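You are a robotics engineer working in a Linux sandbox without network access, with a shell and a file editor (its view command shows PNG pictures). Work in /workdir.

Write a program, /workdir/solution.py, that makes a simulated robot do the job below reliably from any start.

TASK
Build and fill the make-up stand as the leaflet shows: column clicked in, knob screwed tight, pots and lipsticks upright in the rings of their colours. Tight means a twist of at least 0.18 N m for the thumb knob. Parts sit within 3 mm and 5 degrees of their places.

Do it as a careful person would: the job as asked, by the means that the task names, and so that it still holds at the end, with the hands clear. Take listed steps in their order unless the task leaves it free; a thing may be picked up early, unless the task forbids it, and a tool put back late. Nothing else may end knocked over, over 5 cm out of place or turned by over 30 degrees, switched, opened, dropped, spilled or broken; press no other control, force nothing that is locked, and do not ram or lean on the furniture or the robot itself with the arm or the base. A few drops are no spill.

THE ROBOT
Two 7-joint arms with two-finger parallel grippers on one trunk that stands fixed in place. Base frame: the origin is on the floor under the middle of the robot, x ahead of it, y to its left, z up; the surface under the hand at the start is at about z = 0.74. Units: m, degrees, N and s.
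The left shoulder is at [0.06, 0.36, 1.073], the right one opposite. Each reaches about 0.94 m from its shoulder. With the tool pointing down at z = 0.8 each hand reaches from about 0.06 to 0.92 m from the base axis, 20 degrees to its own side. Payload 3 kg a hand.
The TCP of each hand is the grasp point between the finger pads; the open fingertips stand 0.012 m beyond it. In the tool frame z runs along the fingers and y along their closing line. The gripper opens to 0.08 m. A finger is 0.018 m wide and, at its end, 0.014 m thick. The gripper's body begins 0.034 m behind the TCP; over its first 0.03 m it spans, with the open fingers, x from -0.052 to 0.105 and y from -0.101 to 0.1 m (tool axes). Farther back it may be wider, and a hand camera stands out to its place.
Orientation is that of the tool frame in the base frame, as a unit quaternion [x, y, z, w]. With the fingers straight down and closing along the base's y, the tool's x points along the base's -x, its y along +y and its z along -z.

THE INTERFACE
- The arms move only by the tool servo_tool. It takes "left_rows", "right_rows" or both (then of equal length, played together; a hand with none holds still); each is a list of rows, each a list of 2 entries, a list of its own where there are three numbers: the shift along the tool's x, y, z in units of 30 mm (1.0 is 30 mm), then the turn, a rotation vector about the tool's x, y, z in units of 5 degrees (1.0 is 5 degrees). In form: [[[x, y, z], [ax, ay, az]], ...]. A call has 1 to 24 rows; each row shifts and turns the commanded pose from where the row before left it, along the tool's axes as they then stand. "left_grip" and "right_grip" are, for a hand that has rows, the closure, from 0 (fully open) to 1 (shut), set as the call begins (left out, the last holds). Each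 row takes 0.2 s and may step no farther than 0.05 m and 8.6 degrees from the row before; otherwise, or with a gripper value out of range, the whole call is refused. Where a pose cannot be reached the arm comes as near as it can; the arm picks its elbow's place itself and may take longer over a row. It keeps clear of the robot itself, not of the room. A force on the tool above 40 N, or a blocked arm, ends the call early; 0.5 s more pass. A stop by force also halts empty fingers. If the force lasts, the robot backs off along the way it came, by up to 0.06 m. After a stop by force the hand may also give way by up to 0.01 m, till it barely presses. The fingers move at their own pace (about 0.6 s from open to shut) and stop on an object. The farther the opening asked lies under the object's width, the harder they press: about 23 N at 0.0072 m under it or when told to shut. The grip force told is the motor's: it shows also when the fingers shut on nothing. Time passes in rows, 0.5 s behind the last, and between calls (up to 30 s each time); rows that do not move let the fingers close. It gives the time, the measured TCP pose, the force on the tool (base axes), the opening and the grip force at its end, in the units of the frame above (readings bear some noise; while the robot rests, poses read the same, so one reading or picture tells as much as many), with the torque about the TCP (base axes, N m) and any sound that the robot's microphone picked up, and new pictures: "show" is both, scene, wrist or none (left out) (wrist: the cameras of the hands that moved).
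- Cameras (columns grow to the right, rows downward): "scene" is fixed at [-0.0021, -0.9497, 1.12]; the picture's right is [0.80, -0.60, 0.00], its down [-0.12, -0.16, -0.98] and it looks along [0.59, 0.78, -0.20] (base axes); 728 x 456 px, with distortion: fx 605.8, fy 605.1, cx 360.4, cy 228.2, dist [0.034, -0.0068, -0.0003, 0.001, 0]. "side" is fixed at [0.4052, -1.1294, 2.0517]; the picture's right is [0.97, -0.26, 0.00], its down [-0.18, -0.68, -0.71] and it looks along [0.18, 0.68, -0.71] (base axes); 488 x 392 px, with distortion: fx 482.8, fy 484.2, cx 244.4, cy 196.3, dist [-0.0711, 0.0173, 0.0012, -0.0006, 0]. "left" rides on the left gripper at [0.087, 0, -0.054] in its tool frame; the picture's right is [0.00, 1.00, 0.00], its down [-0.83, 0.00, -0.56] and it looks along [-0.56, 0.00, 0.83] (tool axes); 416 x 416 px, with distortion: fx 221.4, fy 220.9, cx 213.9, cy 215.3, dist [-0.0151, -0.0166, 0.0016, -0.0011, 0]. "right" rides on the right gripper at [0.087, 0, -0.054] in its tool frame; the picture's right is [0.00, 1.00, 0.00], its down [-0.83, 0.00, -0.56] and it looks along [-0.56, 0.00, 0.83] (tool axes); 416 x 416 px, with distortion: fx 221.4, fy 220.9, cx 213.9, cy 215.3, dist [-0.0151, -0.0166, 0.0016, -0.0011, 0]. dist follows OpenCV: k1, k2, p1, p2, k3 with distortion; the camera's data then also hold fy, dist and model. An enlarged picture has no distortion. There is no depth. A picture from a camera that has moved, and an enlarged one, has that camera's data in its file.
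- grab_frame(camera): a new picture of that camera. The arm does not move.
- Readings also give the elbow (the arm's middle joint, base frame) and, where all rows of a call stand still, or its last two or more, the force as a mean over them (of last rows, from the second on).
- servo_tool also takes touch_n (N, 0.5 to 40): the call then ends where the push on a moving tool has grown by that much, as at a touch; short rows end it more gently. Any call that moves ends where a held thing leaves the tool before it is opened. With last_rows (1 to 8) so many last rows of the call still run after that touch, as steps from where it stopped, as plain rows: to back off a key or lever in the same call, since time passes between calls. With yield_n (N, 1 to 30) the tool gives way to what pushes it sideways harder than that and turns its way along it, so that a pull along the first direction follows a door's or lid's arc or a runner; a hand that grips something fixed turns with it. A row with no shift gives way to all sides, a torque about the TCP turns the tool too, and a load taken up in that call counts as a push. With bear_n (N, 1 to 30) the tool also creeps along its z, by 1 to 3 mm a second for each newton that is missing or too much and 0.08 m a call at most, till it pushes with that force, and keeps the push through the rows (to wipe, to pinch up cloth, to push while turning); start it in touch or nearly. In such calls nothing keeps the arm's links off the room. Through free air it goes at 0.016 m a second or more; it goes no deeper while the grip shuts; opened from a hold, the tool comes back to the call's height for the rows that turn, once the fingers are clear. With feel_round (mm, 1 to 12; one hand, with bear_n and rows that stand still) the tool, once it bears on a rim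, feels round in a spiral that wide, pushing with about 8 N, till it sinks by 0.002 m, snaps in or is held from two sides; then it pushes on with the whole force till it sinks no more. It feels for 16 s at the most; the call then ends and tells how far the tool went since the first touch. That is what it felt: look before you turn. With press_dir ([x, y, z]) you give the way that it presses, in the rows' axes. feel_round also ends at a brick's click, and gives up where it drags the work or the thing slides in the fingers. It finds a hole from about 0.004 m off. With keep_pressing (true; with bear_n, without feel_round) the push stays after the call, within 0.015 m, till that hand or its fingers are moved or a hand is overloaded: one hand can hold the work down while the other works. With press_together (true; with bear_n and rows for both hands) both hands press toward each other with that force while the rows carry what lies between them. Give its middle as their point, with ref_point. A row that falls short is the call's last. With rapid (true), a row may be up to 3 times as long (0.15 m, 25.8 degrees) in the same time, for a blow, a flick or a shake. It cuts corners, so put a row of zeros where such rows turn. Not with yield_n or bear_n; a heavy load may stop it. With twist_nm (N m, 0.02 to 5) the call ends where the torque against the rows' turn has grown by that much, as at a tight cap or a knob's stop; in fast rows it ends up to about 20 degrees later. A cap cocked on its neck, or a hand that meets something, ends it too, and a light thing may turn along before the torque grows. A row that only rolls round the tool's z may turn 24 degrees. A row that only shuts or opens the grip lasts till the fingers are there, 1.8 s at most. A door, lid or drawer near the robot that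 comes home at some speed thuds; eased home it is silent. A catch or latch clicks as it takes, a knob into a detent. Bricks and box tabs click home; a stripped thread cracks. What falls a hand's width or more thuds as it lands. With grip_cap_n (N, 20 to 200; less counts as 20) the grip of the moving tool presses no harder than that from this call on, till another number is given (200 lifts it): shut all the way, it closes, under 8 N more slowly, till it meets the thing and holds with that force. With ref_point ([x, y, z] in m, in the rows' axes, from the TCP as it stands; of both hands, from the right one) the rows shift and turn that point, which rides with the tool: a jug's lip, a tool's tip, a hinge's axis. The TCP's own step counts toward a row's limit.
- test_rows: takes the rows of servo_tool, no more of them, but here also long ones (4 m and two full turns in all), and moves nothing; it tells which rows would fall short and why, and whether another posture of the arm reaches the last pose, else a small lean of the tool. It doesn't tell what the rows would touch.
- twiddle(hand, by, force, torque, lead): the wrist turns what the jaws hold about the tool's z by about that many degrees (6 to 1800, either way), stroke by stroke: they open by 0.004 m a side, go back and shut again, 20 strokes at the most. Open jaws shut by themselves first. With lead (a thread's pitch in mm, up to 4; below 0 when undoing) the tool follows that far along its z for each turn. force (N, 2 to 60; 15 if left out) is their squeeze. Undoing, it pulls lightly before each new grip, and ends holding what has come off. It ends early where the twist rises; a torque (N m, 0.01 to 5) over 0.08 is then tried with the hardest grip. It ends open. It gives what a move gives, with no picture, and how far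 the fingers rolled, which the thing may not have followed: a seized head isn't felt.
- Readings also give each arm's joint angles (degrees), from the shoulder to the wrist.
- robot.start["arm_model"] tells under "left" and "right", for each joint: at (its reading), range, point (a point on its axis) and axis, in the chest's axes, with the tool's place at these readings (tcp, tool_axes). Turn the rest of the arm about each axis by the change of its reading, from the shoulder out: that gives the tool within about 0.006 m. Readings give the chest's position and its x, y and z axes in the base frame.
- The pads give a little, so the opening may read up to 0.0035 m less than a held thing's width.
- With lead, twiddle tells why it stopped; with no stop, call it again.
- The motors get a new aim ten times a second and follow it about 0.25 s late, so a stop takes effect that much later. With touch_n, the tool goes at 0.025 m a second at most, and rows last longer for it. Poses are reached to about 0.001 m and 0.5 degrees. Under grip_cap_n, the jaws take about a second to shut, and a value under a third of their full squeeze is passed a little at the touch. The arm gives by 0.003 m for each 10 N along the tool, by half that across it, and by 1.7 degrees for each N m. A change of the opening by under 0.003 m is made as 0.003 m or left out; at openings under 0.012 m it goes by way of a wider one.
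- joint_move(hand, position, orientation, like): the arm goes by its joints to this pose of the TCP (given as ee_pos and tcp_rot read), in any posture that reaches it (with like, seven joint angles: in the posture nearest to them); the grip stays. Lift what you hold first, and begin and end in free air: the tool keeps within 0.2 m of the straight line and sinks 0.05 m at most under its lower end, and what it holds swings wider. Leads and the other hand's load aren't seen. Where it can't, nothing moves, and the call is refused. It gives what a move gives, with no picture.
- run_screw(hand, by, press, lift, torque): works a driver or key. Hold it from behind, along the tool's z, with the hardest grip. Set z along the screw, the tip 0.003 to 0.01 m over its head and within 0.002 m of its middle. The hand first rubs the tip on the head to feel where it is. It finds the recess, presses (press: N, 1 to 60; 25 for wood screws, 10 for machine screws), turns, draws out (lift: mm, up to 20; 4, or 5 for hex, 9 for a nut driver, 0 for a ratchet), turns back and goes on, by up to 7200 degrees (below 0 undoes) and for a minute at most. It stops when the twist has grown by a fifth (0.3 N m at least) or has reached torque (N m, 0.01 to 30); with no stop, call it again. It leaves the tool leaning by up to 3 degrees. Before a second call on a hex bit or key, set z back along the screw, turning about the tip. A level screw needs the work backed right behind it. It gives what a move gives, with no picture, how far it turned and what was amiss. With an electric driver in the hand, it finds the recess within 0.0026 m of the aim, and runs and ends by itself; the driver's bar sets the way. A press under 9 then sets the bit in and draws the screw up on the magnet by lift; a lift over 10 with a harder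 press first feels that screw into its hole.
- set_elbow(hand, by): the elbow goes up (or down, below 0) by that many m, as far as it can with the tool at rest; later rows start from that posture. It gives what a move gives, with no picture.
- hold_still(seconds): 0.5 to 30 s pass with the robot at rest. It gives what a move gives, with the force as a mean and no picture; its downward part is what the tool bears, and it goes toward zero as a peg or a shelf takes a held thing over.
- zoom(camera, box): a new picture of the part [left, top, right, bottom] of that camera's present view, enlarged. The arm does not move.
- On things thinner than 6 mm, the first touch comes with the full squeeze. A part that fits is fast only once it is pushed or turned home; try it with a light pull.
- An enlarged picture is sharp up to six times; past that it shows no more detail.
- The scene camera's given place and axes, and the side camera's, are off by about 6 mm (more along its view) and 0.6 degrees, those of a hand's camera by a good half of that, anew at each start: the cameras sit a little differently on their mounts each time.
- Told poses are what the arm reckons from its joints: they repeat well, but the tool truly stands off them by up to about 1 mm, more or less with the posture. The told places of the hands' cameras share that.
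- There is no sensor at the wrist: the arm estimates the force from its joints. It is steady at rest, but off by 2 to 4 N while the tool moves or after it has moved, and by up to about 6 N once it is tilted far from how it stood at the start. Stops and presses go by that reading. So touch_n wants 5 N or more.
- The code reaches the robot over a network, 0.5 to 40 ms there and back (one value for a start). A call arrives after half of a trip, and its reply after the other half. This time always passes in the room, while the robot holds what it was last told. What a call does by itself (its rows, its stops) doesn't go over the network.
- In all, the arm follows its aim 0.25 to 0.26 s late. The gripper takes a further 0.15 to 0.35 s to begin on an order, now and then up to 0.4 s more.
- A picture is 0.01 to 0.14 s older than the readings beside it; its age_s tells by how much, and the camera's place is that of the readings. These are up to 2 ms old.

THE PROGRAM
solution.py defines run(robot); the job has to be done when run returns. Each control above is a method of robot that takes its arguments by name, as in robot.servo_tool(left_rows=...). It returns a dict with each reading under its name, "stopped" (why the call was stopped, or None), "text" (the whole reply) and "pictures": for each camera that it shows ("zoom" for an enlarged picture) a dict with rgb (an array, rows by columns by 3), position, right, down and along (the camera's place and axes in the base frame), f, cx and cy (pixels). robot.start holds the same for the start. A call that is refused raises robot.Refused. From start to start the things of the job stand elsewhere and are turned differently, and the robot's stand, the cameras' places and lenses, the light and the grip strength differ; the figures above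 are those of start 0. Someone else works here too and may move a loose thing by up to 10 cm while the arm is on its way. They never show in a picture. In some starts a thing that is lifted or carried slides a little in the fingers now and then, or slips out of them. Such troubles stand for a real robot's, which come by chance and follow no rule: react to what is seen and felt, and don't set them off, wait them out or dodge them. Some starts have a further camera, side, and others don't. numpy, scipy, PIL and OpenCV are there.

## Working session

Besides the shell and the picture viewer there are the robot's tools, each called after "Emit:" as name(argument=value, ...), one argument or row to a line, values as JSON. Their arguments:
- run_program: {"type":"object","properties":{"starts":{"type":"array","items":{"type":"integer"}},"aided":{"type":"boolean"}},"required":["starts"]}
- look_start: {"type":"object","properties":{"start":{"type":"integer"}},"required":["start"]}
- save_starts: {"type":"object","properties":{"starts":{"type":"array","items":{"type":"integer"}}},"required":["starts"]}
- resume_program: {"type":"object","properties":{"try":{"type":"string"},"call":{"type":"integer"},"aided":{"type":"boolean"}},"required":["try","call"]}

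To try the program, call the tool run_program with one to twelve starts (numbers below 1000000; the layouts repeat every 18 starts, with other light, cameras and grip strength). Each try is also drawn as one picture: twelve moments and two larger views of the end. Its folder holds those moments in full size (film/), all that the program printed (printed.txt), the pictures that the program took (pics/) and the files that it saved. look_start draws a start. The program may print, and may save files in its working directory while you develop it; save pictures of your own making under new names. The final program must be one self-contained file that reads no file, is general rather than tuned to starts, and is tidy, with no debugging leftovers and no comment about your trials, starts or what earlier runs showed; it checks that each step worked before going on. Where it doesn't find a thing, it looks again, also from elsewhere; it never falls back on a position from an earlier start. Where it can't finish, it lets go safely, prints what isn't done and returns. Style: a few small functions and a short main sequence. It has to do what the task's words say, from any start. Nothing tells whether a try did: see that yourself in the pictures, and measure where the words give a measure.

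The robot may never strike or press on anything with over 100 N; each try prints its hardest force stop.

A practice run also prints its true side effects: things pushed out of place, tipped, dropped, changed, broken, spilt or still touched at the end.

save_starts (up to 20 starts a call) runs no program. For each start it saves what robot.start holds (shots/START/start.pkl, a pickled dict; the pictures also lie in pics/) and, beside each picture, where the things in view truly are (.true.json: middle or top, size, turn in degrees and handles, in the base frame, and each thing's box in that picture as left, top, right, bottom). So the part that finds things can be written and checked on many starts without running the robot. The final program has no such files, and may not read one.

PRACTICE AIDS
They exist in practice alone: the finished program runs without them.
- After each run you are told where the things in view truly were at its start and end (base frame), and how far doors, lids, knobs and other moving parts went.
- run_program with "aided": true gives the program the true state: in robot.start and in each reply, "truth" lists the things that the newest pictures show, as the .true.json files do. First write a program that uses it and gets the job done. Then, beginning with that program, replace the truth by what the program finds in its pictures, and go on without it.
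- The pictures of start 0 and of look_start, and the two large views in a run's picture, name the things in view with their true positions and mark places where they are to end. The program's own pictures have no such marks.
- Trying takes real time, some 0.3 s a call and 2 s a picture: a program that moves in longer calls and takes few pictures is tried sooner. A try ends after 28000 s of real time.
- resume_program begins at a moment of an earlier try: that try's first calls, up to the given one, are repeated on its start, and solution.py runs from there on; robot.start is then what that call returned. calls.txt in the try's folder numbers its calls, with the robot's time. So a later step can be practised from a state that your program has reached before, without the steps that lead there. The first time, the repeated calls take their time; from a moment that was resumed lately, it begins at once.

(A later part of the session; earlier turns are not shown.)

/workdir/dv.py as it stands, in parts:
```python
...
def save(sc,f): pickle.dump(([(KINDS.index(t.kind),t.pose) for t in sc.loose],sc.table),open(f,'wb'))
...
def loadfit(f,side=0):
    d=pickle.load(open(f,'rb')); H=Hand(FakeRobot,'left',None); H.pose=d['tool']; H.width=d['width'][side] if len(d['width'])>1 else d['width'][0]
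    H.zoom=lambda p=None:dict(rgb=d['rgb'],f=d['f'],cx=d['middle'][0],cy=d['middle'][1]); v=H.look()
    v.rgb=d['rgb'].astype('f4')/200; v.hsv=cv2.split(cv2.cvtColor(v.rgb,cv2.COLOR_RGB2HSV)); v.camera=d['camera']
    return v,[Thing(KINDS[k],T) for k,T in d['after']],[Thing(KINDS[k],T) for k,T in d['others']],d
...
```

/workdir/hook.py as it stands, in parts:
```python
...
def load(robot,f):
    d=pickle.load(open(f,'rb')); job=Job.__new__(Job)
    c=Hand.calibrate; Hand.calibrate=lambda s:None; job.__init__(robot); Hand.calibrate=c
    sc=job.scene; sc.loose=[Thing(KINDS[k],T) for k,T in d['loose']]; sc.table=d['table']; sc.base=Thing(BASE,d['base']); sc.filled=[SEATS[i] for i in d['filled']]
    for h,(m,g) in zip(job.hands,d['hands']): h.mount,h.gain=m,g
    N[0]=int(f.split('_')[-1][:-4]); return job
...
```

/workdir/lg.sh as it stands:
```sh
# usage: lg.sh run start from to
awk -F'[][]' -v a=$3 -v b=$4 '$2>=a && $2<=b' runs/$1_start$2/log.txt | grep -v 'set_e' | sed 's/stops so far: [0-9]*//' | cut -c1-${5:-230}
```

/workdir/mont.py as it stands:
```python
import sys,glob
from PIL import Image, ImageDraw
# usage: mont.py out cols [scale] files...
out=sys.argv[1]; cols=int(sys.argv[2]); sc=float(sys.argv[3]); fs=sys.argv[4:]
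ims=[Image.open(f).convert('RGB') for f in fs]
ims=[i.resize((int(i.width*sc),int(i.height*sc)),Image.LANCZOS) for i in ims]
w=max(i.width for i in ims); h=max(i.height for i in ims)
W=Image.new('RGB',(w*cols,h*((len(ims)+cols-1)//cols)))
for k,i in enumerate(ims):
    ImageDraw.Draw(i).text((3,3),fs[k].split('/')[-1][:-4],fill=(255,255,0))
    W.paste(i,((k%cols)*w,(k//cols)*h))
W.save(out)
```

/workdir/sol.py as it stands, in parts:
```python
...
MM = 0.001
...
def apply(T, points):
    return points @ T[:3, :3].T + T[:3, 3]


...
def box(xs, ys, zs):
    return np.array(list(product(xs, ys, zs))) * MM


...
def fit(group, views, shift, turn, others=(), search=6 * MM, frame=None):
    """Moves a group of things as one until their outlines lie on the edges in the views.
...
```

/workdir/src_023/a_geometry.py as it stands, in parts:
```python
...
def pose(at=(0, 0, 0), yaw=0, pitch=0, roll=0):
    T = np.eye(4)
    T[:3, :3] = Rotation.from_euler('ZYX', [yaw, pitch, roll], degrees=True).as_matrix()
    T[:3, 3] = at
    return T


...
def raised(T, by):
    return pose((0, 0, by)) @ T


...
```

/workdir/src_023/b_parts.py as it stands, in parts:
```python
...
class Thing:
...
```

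View /workdir/v/m.jpg

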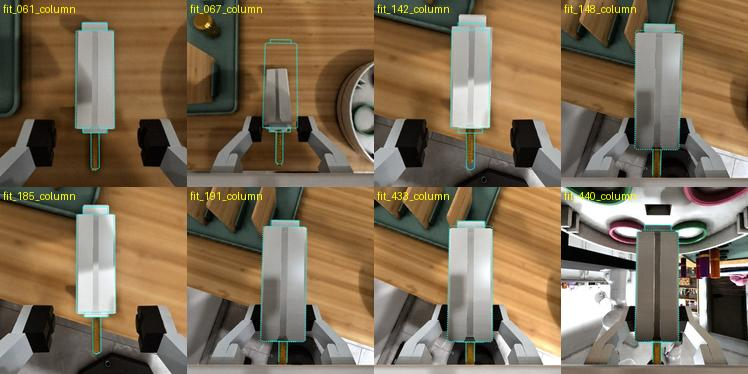

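```bash
cd /workdir; python3 mont.py v/m.jpg 4 0.75 runs/023_start158/fit_{040,049,055,065}_column.jpg; sh lg.sh 023 158 122 175 | grep -v 'fit base'
```

```text
[127] lower 8.0 (0.4 0.0) Fz 2
[152] SURVEY 20 loose 0 filled; down: [('column', '(774.3 395.7 764.0)')]
[152] GRASP column left cost 6.2 tilt 0 dir 15 cam 174 reach 0.682 at (822.0 390.7 768.0)
[155] fit column m0.61 (-0.5 -0.8 0.1) (0.0 -0.0 -0.9) at (831.5 388.9 764.1) 
[158] lower 3.6 (0.2 -0.2) Fz 3
[163] lower 4.4 (0.2 0.7) Fz 1
[166] GRASP column left cost 3.7 tilt 40 dir 0 cam -0 reach 0.607 at (723.1 320.0 759.3)
[170] fit column m0.57 (1.3 1.0 0.1) (-0.0 -0.0 0.5) at (804.3 321.0 757.1) 
[173] lower -0.0 (-0.4 0.2) Fz 4
```

View /workdir/v/m.jpg

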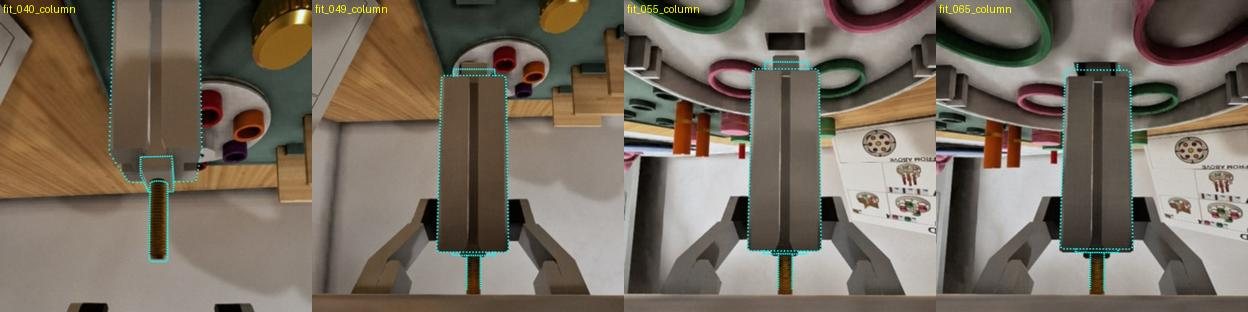

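```bash
cd /workdir; sh lg.sh 023 145 532 585 | grep -v 'fit deck'; sh lg.sh 023 145 609 659 | grep -v 'fit deck\|survey seat';  sh lg.sh 023 155 467 520 | grep -v 'fit deck\|survey seat'; python3 mont.py v/m.jpg 4 0.7 runs/023_start145/fit_557_lipstick.jpg runs/023_start145/fit_632_lipstick.jpg runs/023_start155/fit_494_lipstick.jpg runs/023_start145/fit_410_knob.jpg
```

```text
[532] seat lipstick m0.84 (-0.2 -0.7 -0.0) (-0.6 1.3 -0.0) at (601.8 -14.0 850.3) 
[532] GRASP orange lipstick right cost 0.0 tilt 0 dir 169 cam -180 reach 0.447 at (572.8 -233.7 790.0)
[535] fit lipstick m0.98 (1.3 1.1 0.0) (-0.0 0.0 -0.0) at (574.1 -232.6 740.1) 
[538] lower -0.6 (-0.5 -0.1) Fz -1
[546] held lipstick m0.62 (-0.8 0.0 4.2) (0.0 -4.0 0.0)  #1 (m0 0.47)
[551] lower 9.4 (0.0 0.8) Fz 0
[552]    servo r bear_=8 feel_=4 (650.2 59.4 899.4) F (-0.3 0.1 -0.5) w19.5 it sank and bears again, or is held from two sides the right tool went since the first touch: [0.0002, 0.0024, -0.0138]
[553] lower -4.5 (0.0 0.0) Fz -1
[557] seat lipstick m0.72 (-1.3 0.3 16.9) (0.1 1.5 0.0) at (648.7 56.4 866.6) #2 (m0 0.42)
[557] TROUBLE the orange lipstick is not in its seat elbow y 0.420
[583] survey seat red lipstick m1.00 True (0.5 0.4 -0.4)
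[583] survey seat purple lipstick m1.00 True (0.7 0.3 0.0)
[583] survey seat orange lipstick m1.00 True (-0.8 1.8 0.8)
[583] survey seat red lipstick m0.00 True (-0.8 0.9 0.7)
[583] survey seat purple lipstick m1.00 True (0.8 -1.6 -0.2)
[583] survey seat orange lipstick m0.00 True (-0.3 -0.6 1.1)
[583] SURVEY 5 loose 15 filled; down: []
[583] GRASP orange lipstick right cost 1.7 tilt 15 dir -0 cam -180 reach 0.516 at (699.1 -276.7 797.0)
[609] seat lipstick m0.81 (0.1 0.1 -0.7) (-0.2 0.6 -0.0) at (644.7 -42.1 850.4) 
[609] GRASP red lipstick right cost 1.8 tilt 15 dir -15 cam -15 reach 0.658 at (812.7 -149.4 797.1)
[612] fit lipstick m0.69 (2.3 -0.1 0.0) (0.0 -0.0 -0.0) at (815.0 -149.6 747.1) 
[615] lower 0.1 (-0.3 -0.4) Fz -0
[623] held lipstick m0.40 (0.1 0.0 -0.4) (-0.1 1.5 -0.0)  
[628] lower -0.7 (-0.1 0.4) Fz 4
[632] seat lipstick m0.38 (-0.1 -0.8 0.0) (-1.0 -0.2 0.0) at (607.3 33.6 850.9) 
[632] TROUBLE the red lipstick is not in its seat elbow y 0.420
[659] SURVEY 3 loose 17 filled; down: []
[467] seat lipstick m0.84 (-0.2 -0.4 -0.5) (-0.2 1.0 0.0) at (614.5 104.6 850.1) 
[467] GRASP orange lipstick right cost 1.7 tilt 15 dir -75 cam -75 reach 0.680 at (760.9 -78.9 797.0)
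[471] fit lipstick m0.73 (1.1 0.2 0.0) (-0.0 -0.0 -0.0) at (762.0 -78.7 747.0) 
[474] lower 0.5 (0.0 -0.0) Fz 1
[482] held lipstick m0.47 (2.2 -0.0 -0.1) (-0.1 13.2 -0.0)  #4 (m0 0.31)
[486] lower 14.2 (0.3 0.3) Fz 2
[487]    servo r bear_=8 feel_=4 (594.9 62.0 913.5) F (1.5 -1.1 7.7) w19.5  the right tool went since the first touch: [0.0041, 0.0004, -0.0009]
[488] lower 13.5 (-0.8 0.2) Fz 1
[489]    servo r bear_=8 feel_=4 (599.5 61.5 904.4) F (1.4 -0.1 1.6) w19.2 it sank and bears again, or is held from two sides the right tool went since the first touch: [0.005, -0.0005, -0.0092]
[490] lower 4.2 (0.0 0.1) Fz 1
[494] seat lipstick m0.57 (-0.3 0.1 17.7) (-0.8 0.2 -0.0) at (592.5 61.7 868.0) #2 (m0 0.46)
[494] TROUBLE the orange lipstick is not in its seat elbow y 0.438
[518] SURVEY 4 loose 16 filled; down: []
[518] GRASP orange lipstick left cost 1.7 tilt 15 dir -60 cam 120 reach 0.677 at (587.4 -249.5 790.0)
```

View /workdir/v/m.jpg

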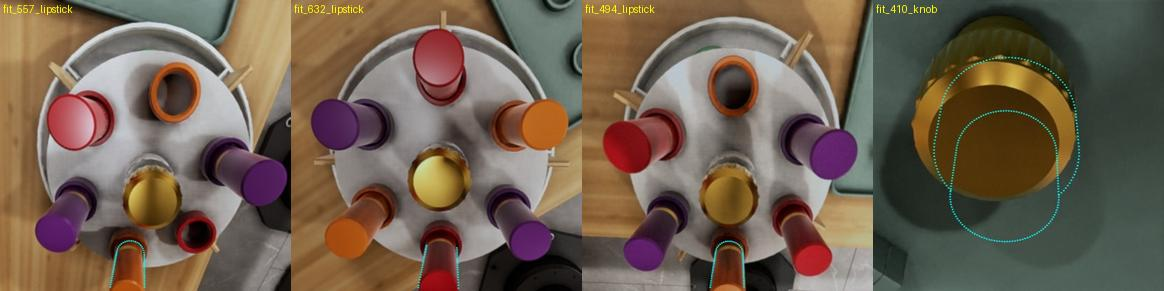

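```bash
cd /workdir; python3 mont.py v/m.jpg 4 0.7 runs/023_start145/fit_546_lipstick.jpg runs/023_start145/fit_623_lipstick.jpg runs/023_start155/fit_482_lipstick.jpg  runs/023_start158/fit_561_deck.jpg; cat runs/023_start*/log.txt | grep 'held' | grep -v column | awk '{k=$3; m=substr($4,2); alt=($11!="")?$11:"#0"; n[k" "alt]++; s[k" "alt]+=m} END{for(x in n) printf "%s %d %.2f\n",x,n[x],s[x]/n[x]}' | sort; grep -H 'held' runs/023_start*/log.txt | grep -v column | grep '#' | cut -c15-140 | sed 's/.log.txt//'
```

```text
deck #0 5 0.71
divider #0 39 0.55
divider #1 3 0.64
divider #2 4 0.57
divider #4 2 0.58
knob #0 5 0.70
l -0.3 1 0.00
l w0.0 2 742.15
l w46.1 1 450.80
lipstick #0 15 0.60
lipstick #1 2 0.65
lipstick #4 1 0.47
pot #0 40 0.85
pot #1 1 0.89
pot #4 1 0.95
r -0.1 1 0.00
r 0.1 1 0.00
r 0.9 1 0.00
r 1.4 1 0.00
144:[194] held pot m0.95 (3.3 -0.0 -0.8) (-0.0 -8.0 -0.0)  #4 (m0 0.84)
144:[256] held divider m0.50 (-2.1 0.0 1.3) (-0.0 1.8 -0.2)  #4 (m0 0.39)
145:[546] held lipstick m0.62 (-0.8 0.0 4.2) (0.0 -4.0 0.0)  #1 (m0 0.47)
149:[203] held divider m0.58 (1.4 0.4 5.0) (0.1 2.4 -0.3)  #1 (m0 0.52)
149:[416] held lipstick m0.68 (-0.6 -0.1 2.7) (0.1 -1.9 0.0)  #1 (m0 0.61)
151:[274] held divider m0.66 (0.9 -0.0 1.0) (0.1 0.3 0.1)  #1 (m0 0.59)
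151:[298] held divider m0.67 (1.1 -0.2 2.7) (0.1 1.4 0.2)  #1 (m0 0.62)
152:[222] held divider m0.46 (2.5 0.2 7.1) (-0.0 1.5 -0.5)  #2 (m0 0.40)
155:[263] held divider m0.51 (2.9 0.1 8.8) (0.1 3.0 -0.2)  #2 (m0 0.46)
155:[482] held lipstick m0.47 (2.2 -0.0 -0.1) (-0.1 13.2 -0.0)  #4 (m0 0.31)
158:[260] held pot m0.89 (2.5 0.0 4.7) (-0.0 0.6 0.0)  #1 (m0 0.41)
158:[437] held divider m0.69 (2.8 0.2 8.4) (0.3 -2.7 0.0)  #2 (m0 0.38)
158:[464] held divider m0.63 (2.7 -0.2 8.5) (0.4 -0.4 0.6)  #2 (m0 0.35)
158:[482] held divider m0.67 (3.3 -0.0 -2.1) (0.2 -1.4 0.2)  #4 (m0 0.54)
```

View /workdir/v/m.jpg

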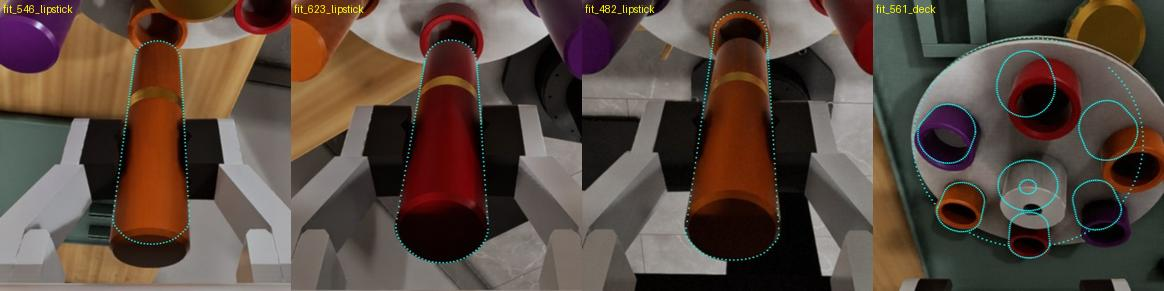

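```bash
cd /workdir; for d in runs/023_*; do echo "$(basename $d | cut -c10-): $(grep -E 'held divider|^\[[0-9]+\] lower|seat divider m0|GRASP' $d/log.txt | grep -v survey| awk '/GRASP/{h=0} /held divider/{h=1; printf " | %s %s %s%s %s", $1,$4,$5,$7")",$9} /lower/&&h{printf " low %s",$3} /seat divider/&&h{printf " seat%s",$7; h=0}')"; done | cut -c1-420; python3 mont.py v/m.jpg 4 0.7 runs/023_start149/fit_{203,2[2-3]?}_divider.jpg runs/023_start152/fit_222_divider.jpg runs/023_start155/fit_263_divider.jpg runs/023_start158/fit_437_divider.jpg
```

```text
144:  | [242] m0.46 (0.11.3)) 0.0 | [249] m0.62 (-0.0-1.2)) -1.2 | [256] m0.50 (-2.11.3)) 1.8 low -1.0 seat-0.6) | [285] m0.54 (0.00.1)) -2.3 low -0.2 seat1.8)
145:  | [293] m0.47 (0.01.3)) -0.9 low 0.4 seat2.2) | [321] m0.53 (-0.0-0.4)) -0.5 low 0.9 seat0.8) | [348] m0.55 (0.10.3)) -0.1 low -0.0 seat0.7) | [375] m0.65 (0.1-0.5)) 1.0 low 0.6 seat0.1)
146:  | [558] m0.45 (0.20.8)) -0.6 low 0.3 seat-0.2) | [586] m0.46 (0.10.7)) -0.5 low -0.8 seat3.6) | [613] m0.44 (0.11.3)) -0.2 low 0.2 seat-2.3) | [642] m0.54 (0.32.5)) 1.0 low -1.0 seat-0.0)
148: 
149:  | [179] m0.59 (0.01.0)) 0.2 low -0.1 seat1.7) | [203] m0.58 (1.45.0)) 2.4 | [211] m0.53 (-0.2-0.4)) 1.6 | [217] m0.62 (-0.30.3)) 0.8 low -1.3 seat-2.9) | [244] m0.58 (0.20.1)) -0.6 low 0.5 seat1.3) | [271] m0.74 (0.30.1)) -0.1 low 1.2 seat-2.1)
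151:  | [213] m0.43 (0.20.8)) -1.3 low -0.4 seat1.9) | [274] m0.66 (0.91.0)) 0.3 low -1.4 seat-0.1) | [298] m0.67 (1.12.7)) 1.4 | [306] m0.80 (-0.1-1.7)) -1.1 | [315] m0.62 (0.10.4)) 2.3 low 0.4 seat0.9) | [363] m0.66 (-0.20.8)) 1.1 low 1.4 seat-2.8)
152:  | [222] m0.46 (2.57.1)) 1.5 low -1.5 seat-2.5) | [285] m0.69 (-0.2-0.3)) 0.1 low 0.9 seat2.2)
155:  | [208] m0.43 (-0.2-0.1)) -0.4 low -0.0 seat3.5) | [235] m0.51 (0.0-0.7)) -0.2 low -0.2 seat3.3) | [263] m0.51 (2.98.8)) 3.0 low -4.7 seat1.0) | [291] m0.48 (0.50.1)) -1.1 | [300] m0.69 (0.4-0.8)) -0.6 | [309] m0.42 (0.1-1.8)) -0.4 low 3.2 | [319] m0.56 (0.41.3)) 1.4 seat-1.0)
158:  | [309] m0.46 (0.01.6)) 0.8 | [317] m0.48 (0.0-0.7)) -1.0 | [326] m0.45 (0.1-0.3)) 1.1 | [335] m0.51 (-0.2-1.4)) -1.6 | [342] m0.44 (-0.3-0.6)) 0.1 | [351] m0.44 (0.4-1.0)) -1.0 | [360] m0.41 (0.10.3)) 1.1 | [369] m0.46 (0.10.7)) 0.6 low 4.6 | [412] m0.59 (0.10.6)) 0.1 low -1.1 seat2.1) | [437] m0.69 (2.88.4)) -2.7 low 1.0 seat-1.9) | [464] m0.63 (2.78.5)) -0.4 | [473] m0.67 (-0.31.2)) -0.7 | [482] m0.67 (3.3-2
161: 
```

View /workdir/v/m.jpg

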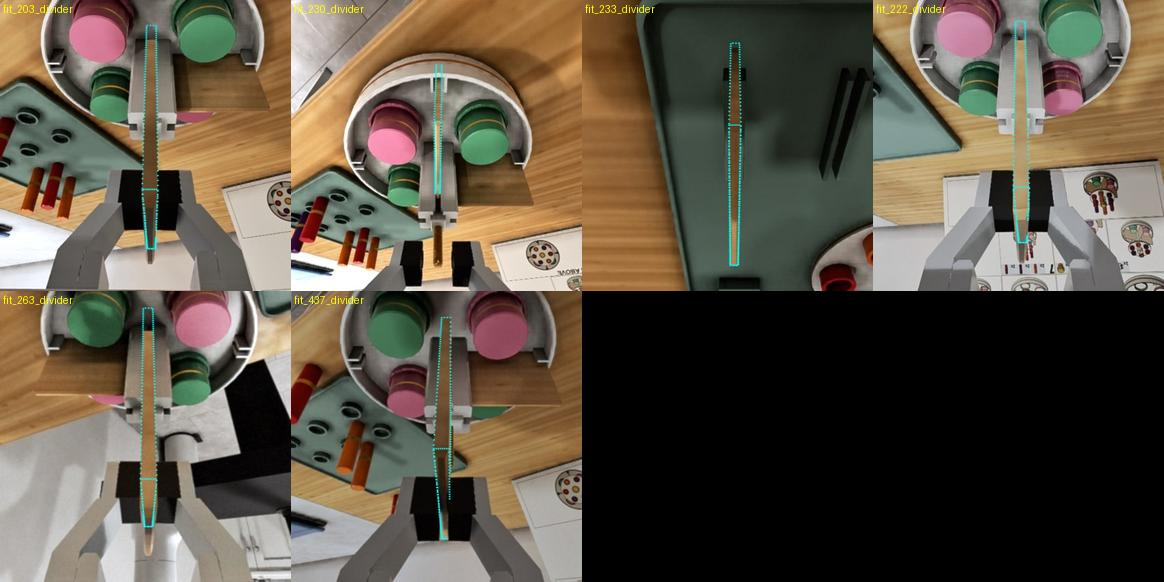

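```bash
cd /workdir; sh lg.sh 023 158 294 371 150; python3 mont.py v/m.jpg 5 0.55 runs/023_start158/fit_{30[89],310,317,326}_*.jpg
```

```text
[294] fit base m0.63 (0.2 -0.1 -0.0) (-0.0 -0.0 0.8) at (641.2 122.8 757.4) 
[294] seat pot m0.63 (0.3 0.1 0.5) (0.6 -0.6 0.0) at (697.8 132.0 758.0) 
[294] GRASP divider left cost 1.2 tilt 15 dir -5 cam 175 reach 0.480 at (658.5 450.3 803.0)
[298] fit divider m0.83 (-1.2 -0.5 -0.0) (-0.0 0.0 -0.9) at (657.4 449.7 747.0) 
[301] lower 0.1 (-0.8 0.3) Fz 2
[305] fit base m0.66 (-1.7 -0.8 1.2) (-0.0 0.0 0.4) at (639.5 122.0 758.6) 
[309] held divider m0.46 (0.0 0.2 1.6) (0.1 0.8 0.0)  
[310] fit base m0.61 (0.2 -0.0 0.6) (-0.0 0.0 0.1) at (639.7 121.9 759.1) 
[317] held divider m0.48 (0.0 0.0 -0.7) (-0.0 -1.0 -0.1)  
[322] fit base m0.67 (-0.4 0.3 -0.2) (-0.0 0.0 -0.0) at (639.3 122.2 759.0) 
[326] held divider m0.45 (0.1 0.0 -0.3) (0.0 1.1 -0.0)  
[327] fit base m0.62 (-0.3 -0.3 -0.5) (-0.0 0.0 -0.1) at (639.1 121.9 758.5) 
[335] held divider m0.51 (-0.2 -0.3 -1.4) (0.2 -1.6 0.3)  
[340] fit base m0.73 (-0.2 0.2 0.2) (-0.0 0.0 0.2) at (638.8 122.1 758.7) 
[342] held divider m0.44 (-0.3 0.3 -0.6) (-0.0 0.1 -0.4)  
[343] fit base m0.70 (0.3 -0.3 0.1) (-0.0 0.0 0.0) at (639.1 121.8 758.8) 
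[351] held divider m0.44 (0.4 -0.0 -1.0) (0.1 -1.0 0.1)  
[356] fit base m0.72 (-1.8 -0.4 -0.1) (-0.0 0.0 1.3) at (637.3 121.5 758.7) 
[360] held divider m0.41 (0.1 0.1 0.3) (0.1 1.1 -0.0)  
[361] fit base m0.62 (0.3 -0.6 0.1) (-0.0 0.0 0.2) at (637.7 120.9 758.8) 
[369] held divider m0.46 (0.1 -0.2 0.7) (0.3 0.6 0.2)  
[370] TROUBLE the divider does not go in elbow y 0.400
```

View /workdir/v/m.jpg

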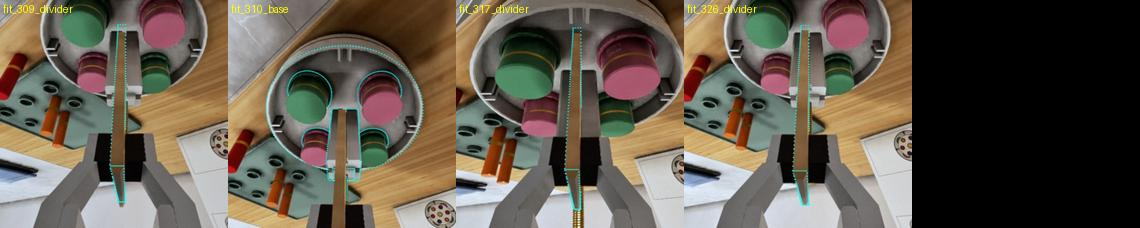

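```bash
cd /workdir; cat > t28.py <<'E'
import pickle,glob,sys,numpy as np
from sol import *
for s,ns in ((158,(317,335,351,369,473,491)),(144,(249,)),(149,(211,)),(151,(306,)),(155,(300,319))):
    for n in ns:
        f='runs/023_start%d/fit_%03d_divider.pkl'%(s,n)
        try: d=pickle.load(open(f,'rb'))
        except Exception as e: continue
        B=[T for k,T in d['others'] if abs(T[2,3]-.758)<.003][0]
        for T in (d['before'],):
            L=inv(B)@T; P=apply(L,box((-40,40),[0],[0])); i=norm(P[:,:2],axis=1).argsort()
            print(s,n,'foot r',(norm(P[i,:2],axis=1)*1000).round(1),'z',(P[i,2]*1000).round(1),'side',(np.abs(P[i,:2]).min(1)*1000).round(1))
E
python3 t28.py
```

```text
158 317 foot r [13.2 93.1] z [38.8 36.2] side [0.8 0.1]
158 335 foot r [11.  90.9] z [20.3 16.3] side [1.3 1.1]
158 351 foot r [10.3 90.2] z [20.4 15.6] side [0.7 1.5]
158 369 foot r [10.9 90.8] z [21.2 16.6] side [1.3 2.7]
158 473 foot r [ 9.4 89.3] z [21.3 17.2] side [0.  0.1]
144 249 foot r [11.  90.9] z [21.2 17.3] side [0.2 0. ]
149 211 foot r [12.6 92.6] z [36.  33.2] side [0.8 0.8]
151 306 foot r [12.9 92.8] z [35.5 32.7] side [0.7 0.6]
155 300 foot r [11.4 91.3] z [20.8 17.6] side [0.2 0.3]
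155 319 foot r [10.9 90.8] z [4. 1.] side [0.5 0.4]
```

```bash
cd /workdir; cat > t28.py <<'E'
import pickle,glob,sys,numpy as np,cv2
from sol import *
from PIL import Image
out=[]
for s,ns in ((158,(335,351,369,473)),(144,(249,)),(155,(300,))):
    for n in ns:
        d=pickle.load(open('runs/023_start%d/fit_%03d_divider.pkl'%(s,n),'rb'))
        P=apply(d['before'],box((-40,40),[0],[0])); B=[T for k,T in d['others'] if abs(T[2,3]-.758)<.003][0]
        p=P[norm(P[:,:2]-B[:2,3],axis=1).argmax()]; l=apply(inv(d['camera']),p); uv=l[:2]/l[2]*d['f']+d['middle']
        out.append(cv2.resize(cv2.getRectSubPix(d['rgb'],(70,100),(float(uv[0]),float(uv[1]+12))),None,fx=3,fy=3,interpolation=cv2.INTER_CUBIC))
Image.fromarray((np.hstack(out)*1.4).clip(0,255).astype('u1')).save('v/m.jpg')
E
python3 t28.py
```

```text
(no output)
```

View /workdir/v/m.jpg

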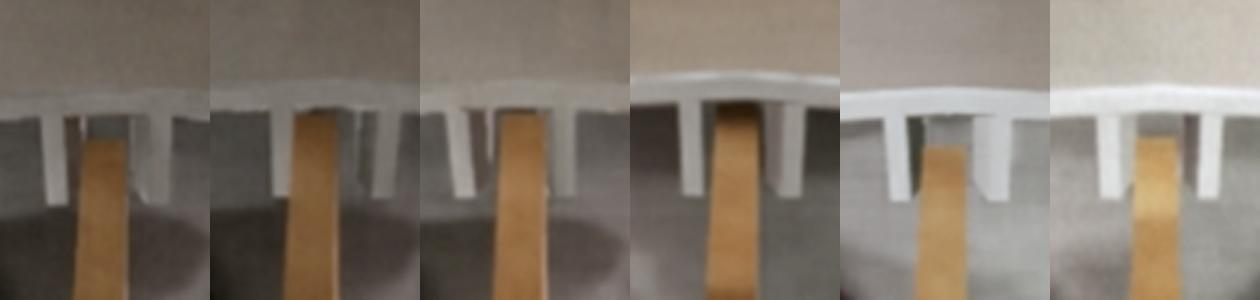

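```bash
cd /workdir; for d in runs/0{1[5-9],2}*; do [ -f $d/log.txt ] && awk -v d=$(basename $d) '/GRASP/{g=$0} /held thing left|slipped out/{if(g!=pg){sub(/ cost.* at /," ",g); sub(/GRASP /,"",g); l=$0; sub(/F \(.*/,"",l); gsub(/  +/," ",l); print d, g, "->", substr(l,1,70); pg=g}}' $d/log.txt; done; ls runs | cut -c1-3 | uniq -c | tail -12 | tr '\n' ' '
```

```text
018_start115 [172] green pot right (868.7 -96.1 774.8) -> [183] servo r (839.2 -104.7 1000.0) 
018_start115 [303] divider left (683.1 410.4 808.7) -> [311] servo l (681.8 410.5 888.1) 
018_start122 [538] red lipstick right (920.1 -209.6 807.5) -> [549] servo r (756.4 -134.0 999.4) 
020_start127 [128] green pot right (762.3 -272.8 776.7) -> [137] servo r (761.3 -270.0 842.0) 
020_start127 [263] divider left (596.7 387.6 810.0) -> [271] servo l (596.3 385.6 891.1) 
020_start130 [156] green pot right (804.2 -159.1 777.4) -> [166] servo r (636.7 121.2 829.9) 
020_start135 [210] green pot right (740.8 -178.8 781.3) -> [218] servo r (739.0 -179.3 829.3) 
023_start146 [55] column right (643.1 220.0 759.3) -> [68] servo l (450.8 461.0 1079.4) 
023_start151 [224] divider left (707.1 355.1 803.0) -> [233] servo l (685.3 151.3 917.4) 
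023_start158 [523] deck left (823.7 567.1 772.0) -> [533] servo l (799.0 466.5 880.0) 
      1 014       1 015       1 016       1 017      10 018       1 019      10 020       1 021       1 022      10 023       1 024       1 025 
```

```bash
cd /workdir; grep -n 'TROUBLE\|GRASP div\|SURVEY' runs/020_start143/log.txt | sed 's/ elbow.*//' | cut -c1-170 | head -30
```

```text
1:[23] SURVEY 20 loose 0 filled; down: [('column', '(866.8 239.3 758.0)'), ('pink pot', '(894.0 -308.5 761.0)')]
47:[144] TROUBLE the pink pot is not where it was
52:[169] SURVEY 16 loose 4 filled; down: []
68:[209] GRASP divider left cost 0.0 tilt 0 dir 30 cam -177 reach 0.519 at (662.1 401.7 807.2)
82:[242] GRASP divider left cost 0.0 tilt 0 dir 93 cam -175 reach 0.520 at (657.5 457.1 810.1)
125:[333] TROUBLE the divider has shifted in the fingers
131:[359] SURVEY 14 loose 6 filled; down: [('divider', '(570.0 -106.3 741.4)')]
132:[359] GRASP divider left cost 1.5 tilt 15 dir 3 cam -177 reach 0.479 at (668.4 343.3 808.4)
146:[390] GRASP divider left cost 2.6 tilt 15 dir 4 cam -176 reach 0.487 at (654.2 519.3 810.2)
151:[401] TROUBLE the stand is not where it was
157:[427] SURVEY 14 loose 6 filled; down: [('divider', '(666.9 450.4 749.9)')]
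158:[427] GRASP divider right cost 3.0 tilt 1 dir -99 cam 148 reach 0.595 at (606.8 42.4 832.4)
172:[456] GRASP divider left cost 3.0 tilt 0 dir 99 cam -176 reach 0.530 at (654.3 518.2 810.5)
212:[542] TROUBLE the divider does not go in
218:[568] SURVEY 14 loose 6 filled; down: [('divider', '(665.3 453.1 750.6)'), ('divider', '(711.0 558.2 749.0)')]
219:[568] GRASP divider left cost 3.8 tilt 24 dir 52 cam 50 reach 0.640 at (642.2 -63.4 832.1)
262:[661] TROUBLE the divider does not go in
268:[687] SURVEY 14 loose 6 filled; down: [('divider', '(668.2 454.0 749.7)'), ('divider', '(714.9 560.2 749.2)')]
269:[687] GRASP divider left cost 4.1 tilt 1 dir -126 cam 51 reach 0.635 at (656.5 -45.7 828.8)
312:[778] TROUBLE the divider does not go in
318:[803] SURVEY 14 loose 6 filled; down: [('divider', '(714.4 557.4 749.3)'), ('divider', '(671.7 447.7 750.1)'), ('divider', '(778.9 -372.4 742.6)')]
319:[803] GRASP divider left cost 13.2 tilt 0 dir -64 cam -151 reach 0.605 at (714.4 557.4 760.8)
323:[817] GRASP divider right cost 4.5 tilt 90 dir 0 cam -90 reach 0.617 at (516.0 181.2 742.0)
342:[871] TROUBLE the divider does not go in
348:[899] SURVEY 13 loose 6 filled; down: [('divider', '(665.4 453.3 750.3)')]
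349:[899] GRASP divider right cost 6.0 tilt 3 dir -139 cam -129 reach 0.591 at (650.9 -51.9 831.6)
363:[928] GRASP divider left cost 18.5 tilt 15 dir -77 cam 103 reach 0.540 at (659.6 478.3 763.9)
367:[936] TROUBLE the fingers missed the divider
387:[959] SURVEY 13 loose 7 filled; down: [('divider', '(696.3 453.0 749.9)'), ('divider', '(825.3 -60.7 742.9)')]
388:[959] GRASP divider left cost 14.4 tilt 0 dir -2 cam 90 reach 0.565 at (696.3 453.0 761.4)
```

```bash
cd /workdir; sh lg.sh 020 143 803 836 140; sh lg.sh 020 143 928 936 140; python3 mont.py v/m.jpg 5 0.6 $(ls runs/020_start143/fit_{8[0-3],93,96}?_divider.jpg)
```

```text
[803] survey seat divider m0.40 False (-1.3 -2.0 6.5)
[803] survey seat divider m0.12 True (0.7 -0.1 1.9)
[803] survey seat divider m0.63 True (1.4 -0.7 -0.7)
[803] survey seat divider m0.06 True (0.2 0.1 0.2)
[803] SURVEY 14 loose 6 filled; down: [('divider', '(714.4 557.4 749.3)'), ('divider', '(671.7 447.7 750.1)'), ('divider', '(778.9 -372.4 74
[803] GRASP divider left cost 13.2 tilt 0 dir -64 cam -151 reach 0.605 at (714.4 557.4 760.8)
[806] fit divider m0.59 (2.0 -3.5 0.9) (0.0 -0.0 1.1) at (699.6 584.7 750.2) 
[809] lower -0.2 (-0.5 0.5) Fz 1
[814] lower 1.6 (0.6 0.1) Fz 2
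[817] GRASP divider right cost 4.5 tilt 90 dir 0 cam -90 reach 0.617 at (516.0 181.2 742.0)
[822] fit divider m0.52 (1.3 3.4 -1.4) (0.0 0.0 0.4) at (517.4 212.5 740.6) 
[825] lower 1.0 (-0.1 0.5) Fz -4
[829] held divider m0.79 (-0.1 0.0 1.1) (0.0 -0.4 0.2)  
[831] fit base m0.75 (2.9 -1.0 -0.5) (0.0 -0.0 -0.3) at (702.2 7.8 758.7) 
[835] held divider m0.83 (2.3 -0.0 7.3) (-0.0 -1.3 0.0)  #3 (m0 0.64)
[836] fit base m0.74 (-0.9 -0.5 -0.1) (0.0 -0.0 -0.1) at (701.3 7.3 758.6) 
[928] fit base m0.74 (2.9 2.3 -0.3) (0.0 -0.0 0.3) at (704.4 10.5 758.7) 
[928] seat divider m0.61 (0.3 0.1 1.4) (-0.3 -0.7 -0.0) at (671.8 -29.7 760.2) 
[928] GRASP divider left cost 18.5 tilt 15 dir -77 cam 103 reach 0.540 at (659.6 478.3 763.9)
[932] fit divider m0.36 (-1.1 3.7 0.5) (0.0 -0.0 6.8) at (698.4 464.9 750.8) 
[935] lower 1.9 (0.3 0.8) Fz 1
[936]    servo l left_=1.0 (656.1 480.1 768.6) F (1.0 1.3 1.5) w14.4 the force on the tool passed its limit at 40 N (the readings are from a
[936] TROUBLE the fingers missed the divider elbow y 0.510
```

View /workdir/v/m.jpg

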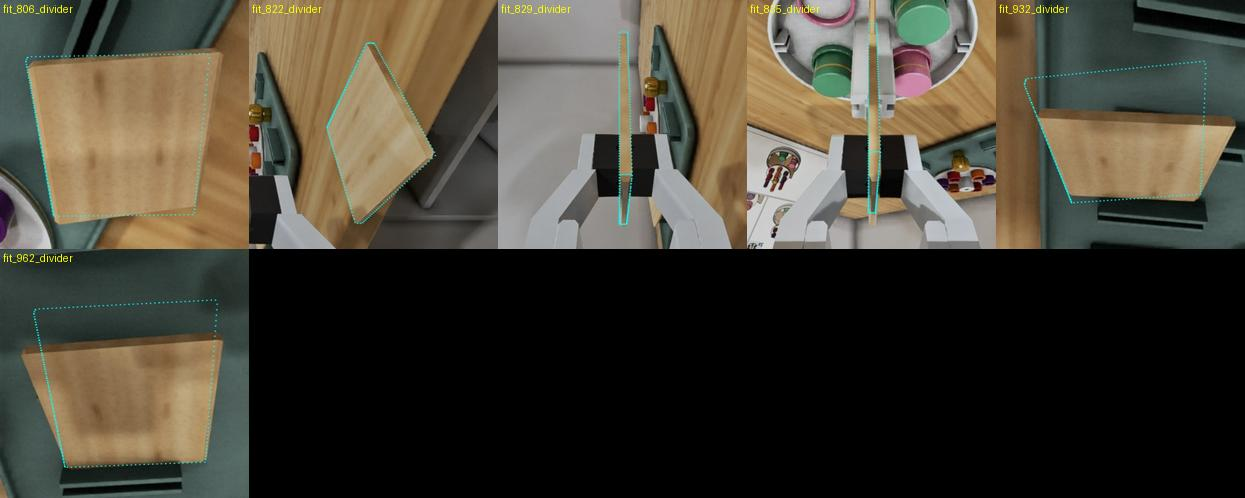

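```bash
cd /workdir; cat dv.py | head -70; cat t27.py
```

```text
# dev helpers for sol.py
import numpy as np, cv2, pickle, truth, time
from PIL import Image
import sol
from sol import *
np.set_printoptions(suppress=True,linewidth=200,precision=2)
def overlay(v,things,sc=1,others=()):
    im=cv2.resize((v.rgb.clip(0,1)*255).astype('u1'),None,fx=sc,fy=sc,interpolation=cv2.INTER_CUBIC)
    for t in things:
        for s in t.kind.solids:
            if not s.colour: continue
            P,n=v.outline(t,s,list(things)+list(others))
            for u in (v.project(P)[0]+.5)*sc-.5: cv2.circle(im,tuple(np.round(u*16).astype(int).tolist()),8,(0,255,255),-1,cv2.LINE_AA,4)
    return im
def sheet(ims,cols,f='v/a.png'):
    ims=list(ims)+[ims[0]*0]*(-len(ims)%cols)
    Image.fromarray(np.vstack([np.hstack(ims[i:i+cols]) for i in range(0,len(ims),cols)])).save(f)
def told(p):
    T=np.eye(4); u,_,vt=np.linalg.svd(np.array([p['right'],p['down'],p['along']]).T); T[:3,:3]=u@vt; T[:3,3]=p['position']; return T
def T_true(s): return list({(t['name'],tuple(np.round(t['centre'],3))):t for t in truth.things(s)}.values())
class FakeRobot:
    start=pickle.load(open('/workdir/shots/0/start.pkl','rb'))
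COUNTS=[(TRAYS[0],1),(TRAYS[1],1),(LEAFLET,1),(BASE,1),(DECK,1),(COLUMN,1),(KNOB,1),(DIVIDER,4)]+[(k,2) for k in [*POTS.values(),*STICKS.values()]]
def detect(vs):
    S=Survey(vs); sc=Scene(); sc.first_views=vs
    sc.log=[]
    for k,n in COUNTS[:7]+COUNTS[8:]+COUNTS[7:8]: sc.find(S,k,n); sc.log.append((k.name[:3],[q for q,t in sc.dbg if t in sc.loose][-1:]+[q for q,t in sc.dbg if t not in sc.loose and not overlaps(t,sc.loose)][:1]))
    sc.table=S.table; return S,sc
def errs(sc,s):
    TT=T_true(s%18); out=[]
    for t in sc.loose:
        c=[np.array(x['centre'])-t.corners().min(0)/2-t.corners().max(0)/2 for x in TT if t.kind.name not in ('tray','leaflet') and all(w in x['name'] for w in t.kind.name.split())]
        if c: out.append(min(c,key=norm)*-1000)
    return np.array(out)
def topmap(S,sc):
    im=np.dstack([S.layer(c,TABLE)[S.PAD:-S.PAD,S.PAD:-S.PAD]*120 for c in('wood','tray','white')]).astype('u1').copy()
    for p in sc.obstacles(None).tree.data[1:]:
        i,j=((p[:2]-S.GRID[0,0])/S.CELL).astype(int)
        if 0<=i<im.shape[0] and 0<=j<im.shape[1]: im[i,j]=(255,255,int(np.clip((p[2]-.74)*3000,0,255)))
    return im[::-1,::-1]

def oldviews(s):
    from ortho import logof
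    vs=[]
    for h in('left','right'):
        L=[p for p in logof(s) if p['hand']==h]; H=Hand(FakeRobot,h,None); q=[p for p in L if p['tag']=='finger']; H.width=q[0]['w']; q=iter(q)
        H.zoom=lambda points=None: next(q); H.calibrate()
        for k,p in enumerate([p for p in L if p['tag']=='survey'][:2][::-1]):
            H.pose=pose(p['p']); H.pose[:3,:3]=p['R']; H.zoom=lambda points=None:p
            if k==0: H.gain=H.look().balance()
            vs.append(H.look())
    return vs
KINDS=[k for k,n in COUNTS]
def save(sc,f): pickle.dump(([(KINDS.index(t.kind),t.pose) for t in sc.loose],sc.table),open(f,'wb'))
def loadscene(s):
    sc=Scene(); L,sc.table=pickle.load(open(f'/workdir/v/scene{s}.pkl','rb')); sc.loose=[Thing(KINDS[n],T) for n,T in L]; return sc
def loadfit(f,side=0):
    d=pickle.load(open(f,'rb')); H=Hand(FakeRobot,'left',None); H.pose=d['tool']; H.width=d['width'][side] if len(d['width'])>1 else d['width'][0]
    H.zoom=lambda p=None:dict(rgb=d['rgb'],f=d['f'],cx=d['middle'][0],cy=d['middle'][1]); v=H.look()
    v.rgb=d['rgb'].astype('f4')/200; v.hsv=cv2.split(cv2.cvtColor(v.rgb,cv2.COLOR_RGB2HSV)); v.camera=d['camera']
    return v,[Thing(KINDS[k],T) for k,T in d['after']],[Thing(KINDS[k],T) for k,T in d['others']],d
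def f1(v,k=1): return '('+' '.join('%5.1f'%x for x in np.ravel(v)*k)+')'
# re-run logged single-view fits with the present code
from dv import *
import glob,sys,re,collections
R=collections.defaultdict(list)
for d in sys.argv[1:]:
  d=glob.glob('runs/'+d)[0]
  for l in open(d+'/log.txt'):
    m=re.match(r'\[(\d+)\] (fit|held|seat) (\w+) m(\S+)',l)
    if not m or int(m[1])>int(1e9): continue
    try: v,G,O,D=loadfit(f'{d}/fit_{int(m[1]):03d}_{m[3]}.pkl')
    except Exception as e: continue
    if len(R[m[2],m[3],d])>7: continue
    q=fit(G,[v],1,.5,O,2*MM); R[m[2],m[3],d].append((float(m[4]),q,shown(G[0],[v],O) if m[2]=='seat' else 1))
A=collections.defaultdict(list)
for k,v in R.items(): A[k[:2]]+=v
for k,v in sorted(A.items()):
    v=np.array(v); print(k,len(v),'old',np.percentile(v[:,0],[0,10,50]),'new',np.percentile(v[:,1],[0,10,50]),np.sort(v[:,1]*v[:,2])[:5] if k[0]=='seat' else '')
```

```bash
cd /workdir; cat > t29.py <<'E'
from dv import *
import glob,sys,re,collections
for d in sorted(glob.glob('runs/023*'))[int(sys.argv[1])::2]:
  first=False; out=[]
  for l in open(d+'/log.txt'):
    if 'GRASP' in l: first=True
    m=re.match(r'\[(\d+)\] (held) (\w+) m(\S+)',l)
    if not m or not first or m[3] in('column',): continue
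    first=False
    v,G,O,D=loadfit(f'{d}/fit_{int(m[1]):03d}_{m[3]}.pkl'); R=[]
    for drop in (0,4,8,12,16):
        t=Thing(G[0].kind,raised(D['before'],-drop*MM))
        q=fit([t],[v],(.7,.3,1.5),.5,O,3*MM,D['tool']); R.append((q,(t.pose[:3,3]-D['before'][:3,3])*1000))
    q=np.array([r[0] for r in R]); k=q.argmax()
    if (k and abs(R[k][1][2])>2.5) or q[0]<.4 or norm(R[0][1][:2])>1.5: out.append('%s%s %s z%.1f xy%.1f'%(m[3][:3],m[1],(q*100).astype(int),R[k][1][2],norm(R[0][1][:2])))
  print(d[-3:],' | '.join(out))
E
export OMP_NUM_THREADS=1; python3 t29.py 0 > v/o1.txt & python3 t29.py 1 > v/o2.txt; wait; cat v/o1.txt v/o2.txt
```

```text
144 pot124 [86 84 19 17 15] z0.9 xy1.8 | pot148 [88 87 21 20 19] z1.3 xy2.7
146 pot490 [89 88 21 22 23] z0.7 xy1.5 | pot514 [37 90 57 51 47] z-5.2 xy0.9 | div586 [47 44 40 43 48] z-16.7 xy0.3
149 div203 [54 54 57 51 38] z-8.0 xy0.1 | lip440 [52 58 31 34 27] z-2.7 xy1.1
152 pot155 [65 52 31 24 35] z-1.3 xy1.7 | div222 [36 36 44 35 28] z-6.3 xy0.2
158 pot234 [76 43 33 23 39] z-0.5 xy1.5 | pot260 [41 89 82 49 41] z-5.4 xy0.3 | div437 [37 43 59 60 52] z-11.5 xy0.2 | div464 [35 41 63 52 52] z-8.6 xy0.3
145 div293 [44 42 44 38 37] z-5.8 xy0.2 | div348 [47 52 52 40 33] z-5.9 xy0.1 | lip623 [30 27 25 20 22] z0.5 xy0.2
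148 
151 pot163 [85 80 15 11 15] z0.7 xy2.5
155 div263 [43 43 50 44 38] z-7.7 xy0.4 | div291 [36 39 33 40 31] z-10.3 xy0.3 | lip386 [57 64 45 33 32] z-2.9 xy0.3 | lip409 [45 51 42 31 25] z-2.7 xy0.3 | lip482 [30 27 23 14 23] z0.5 xy0.4
161 
```

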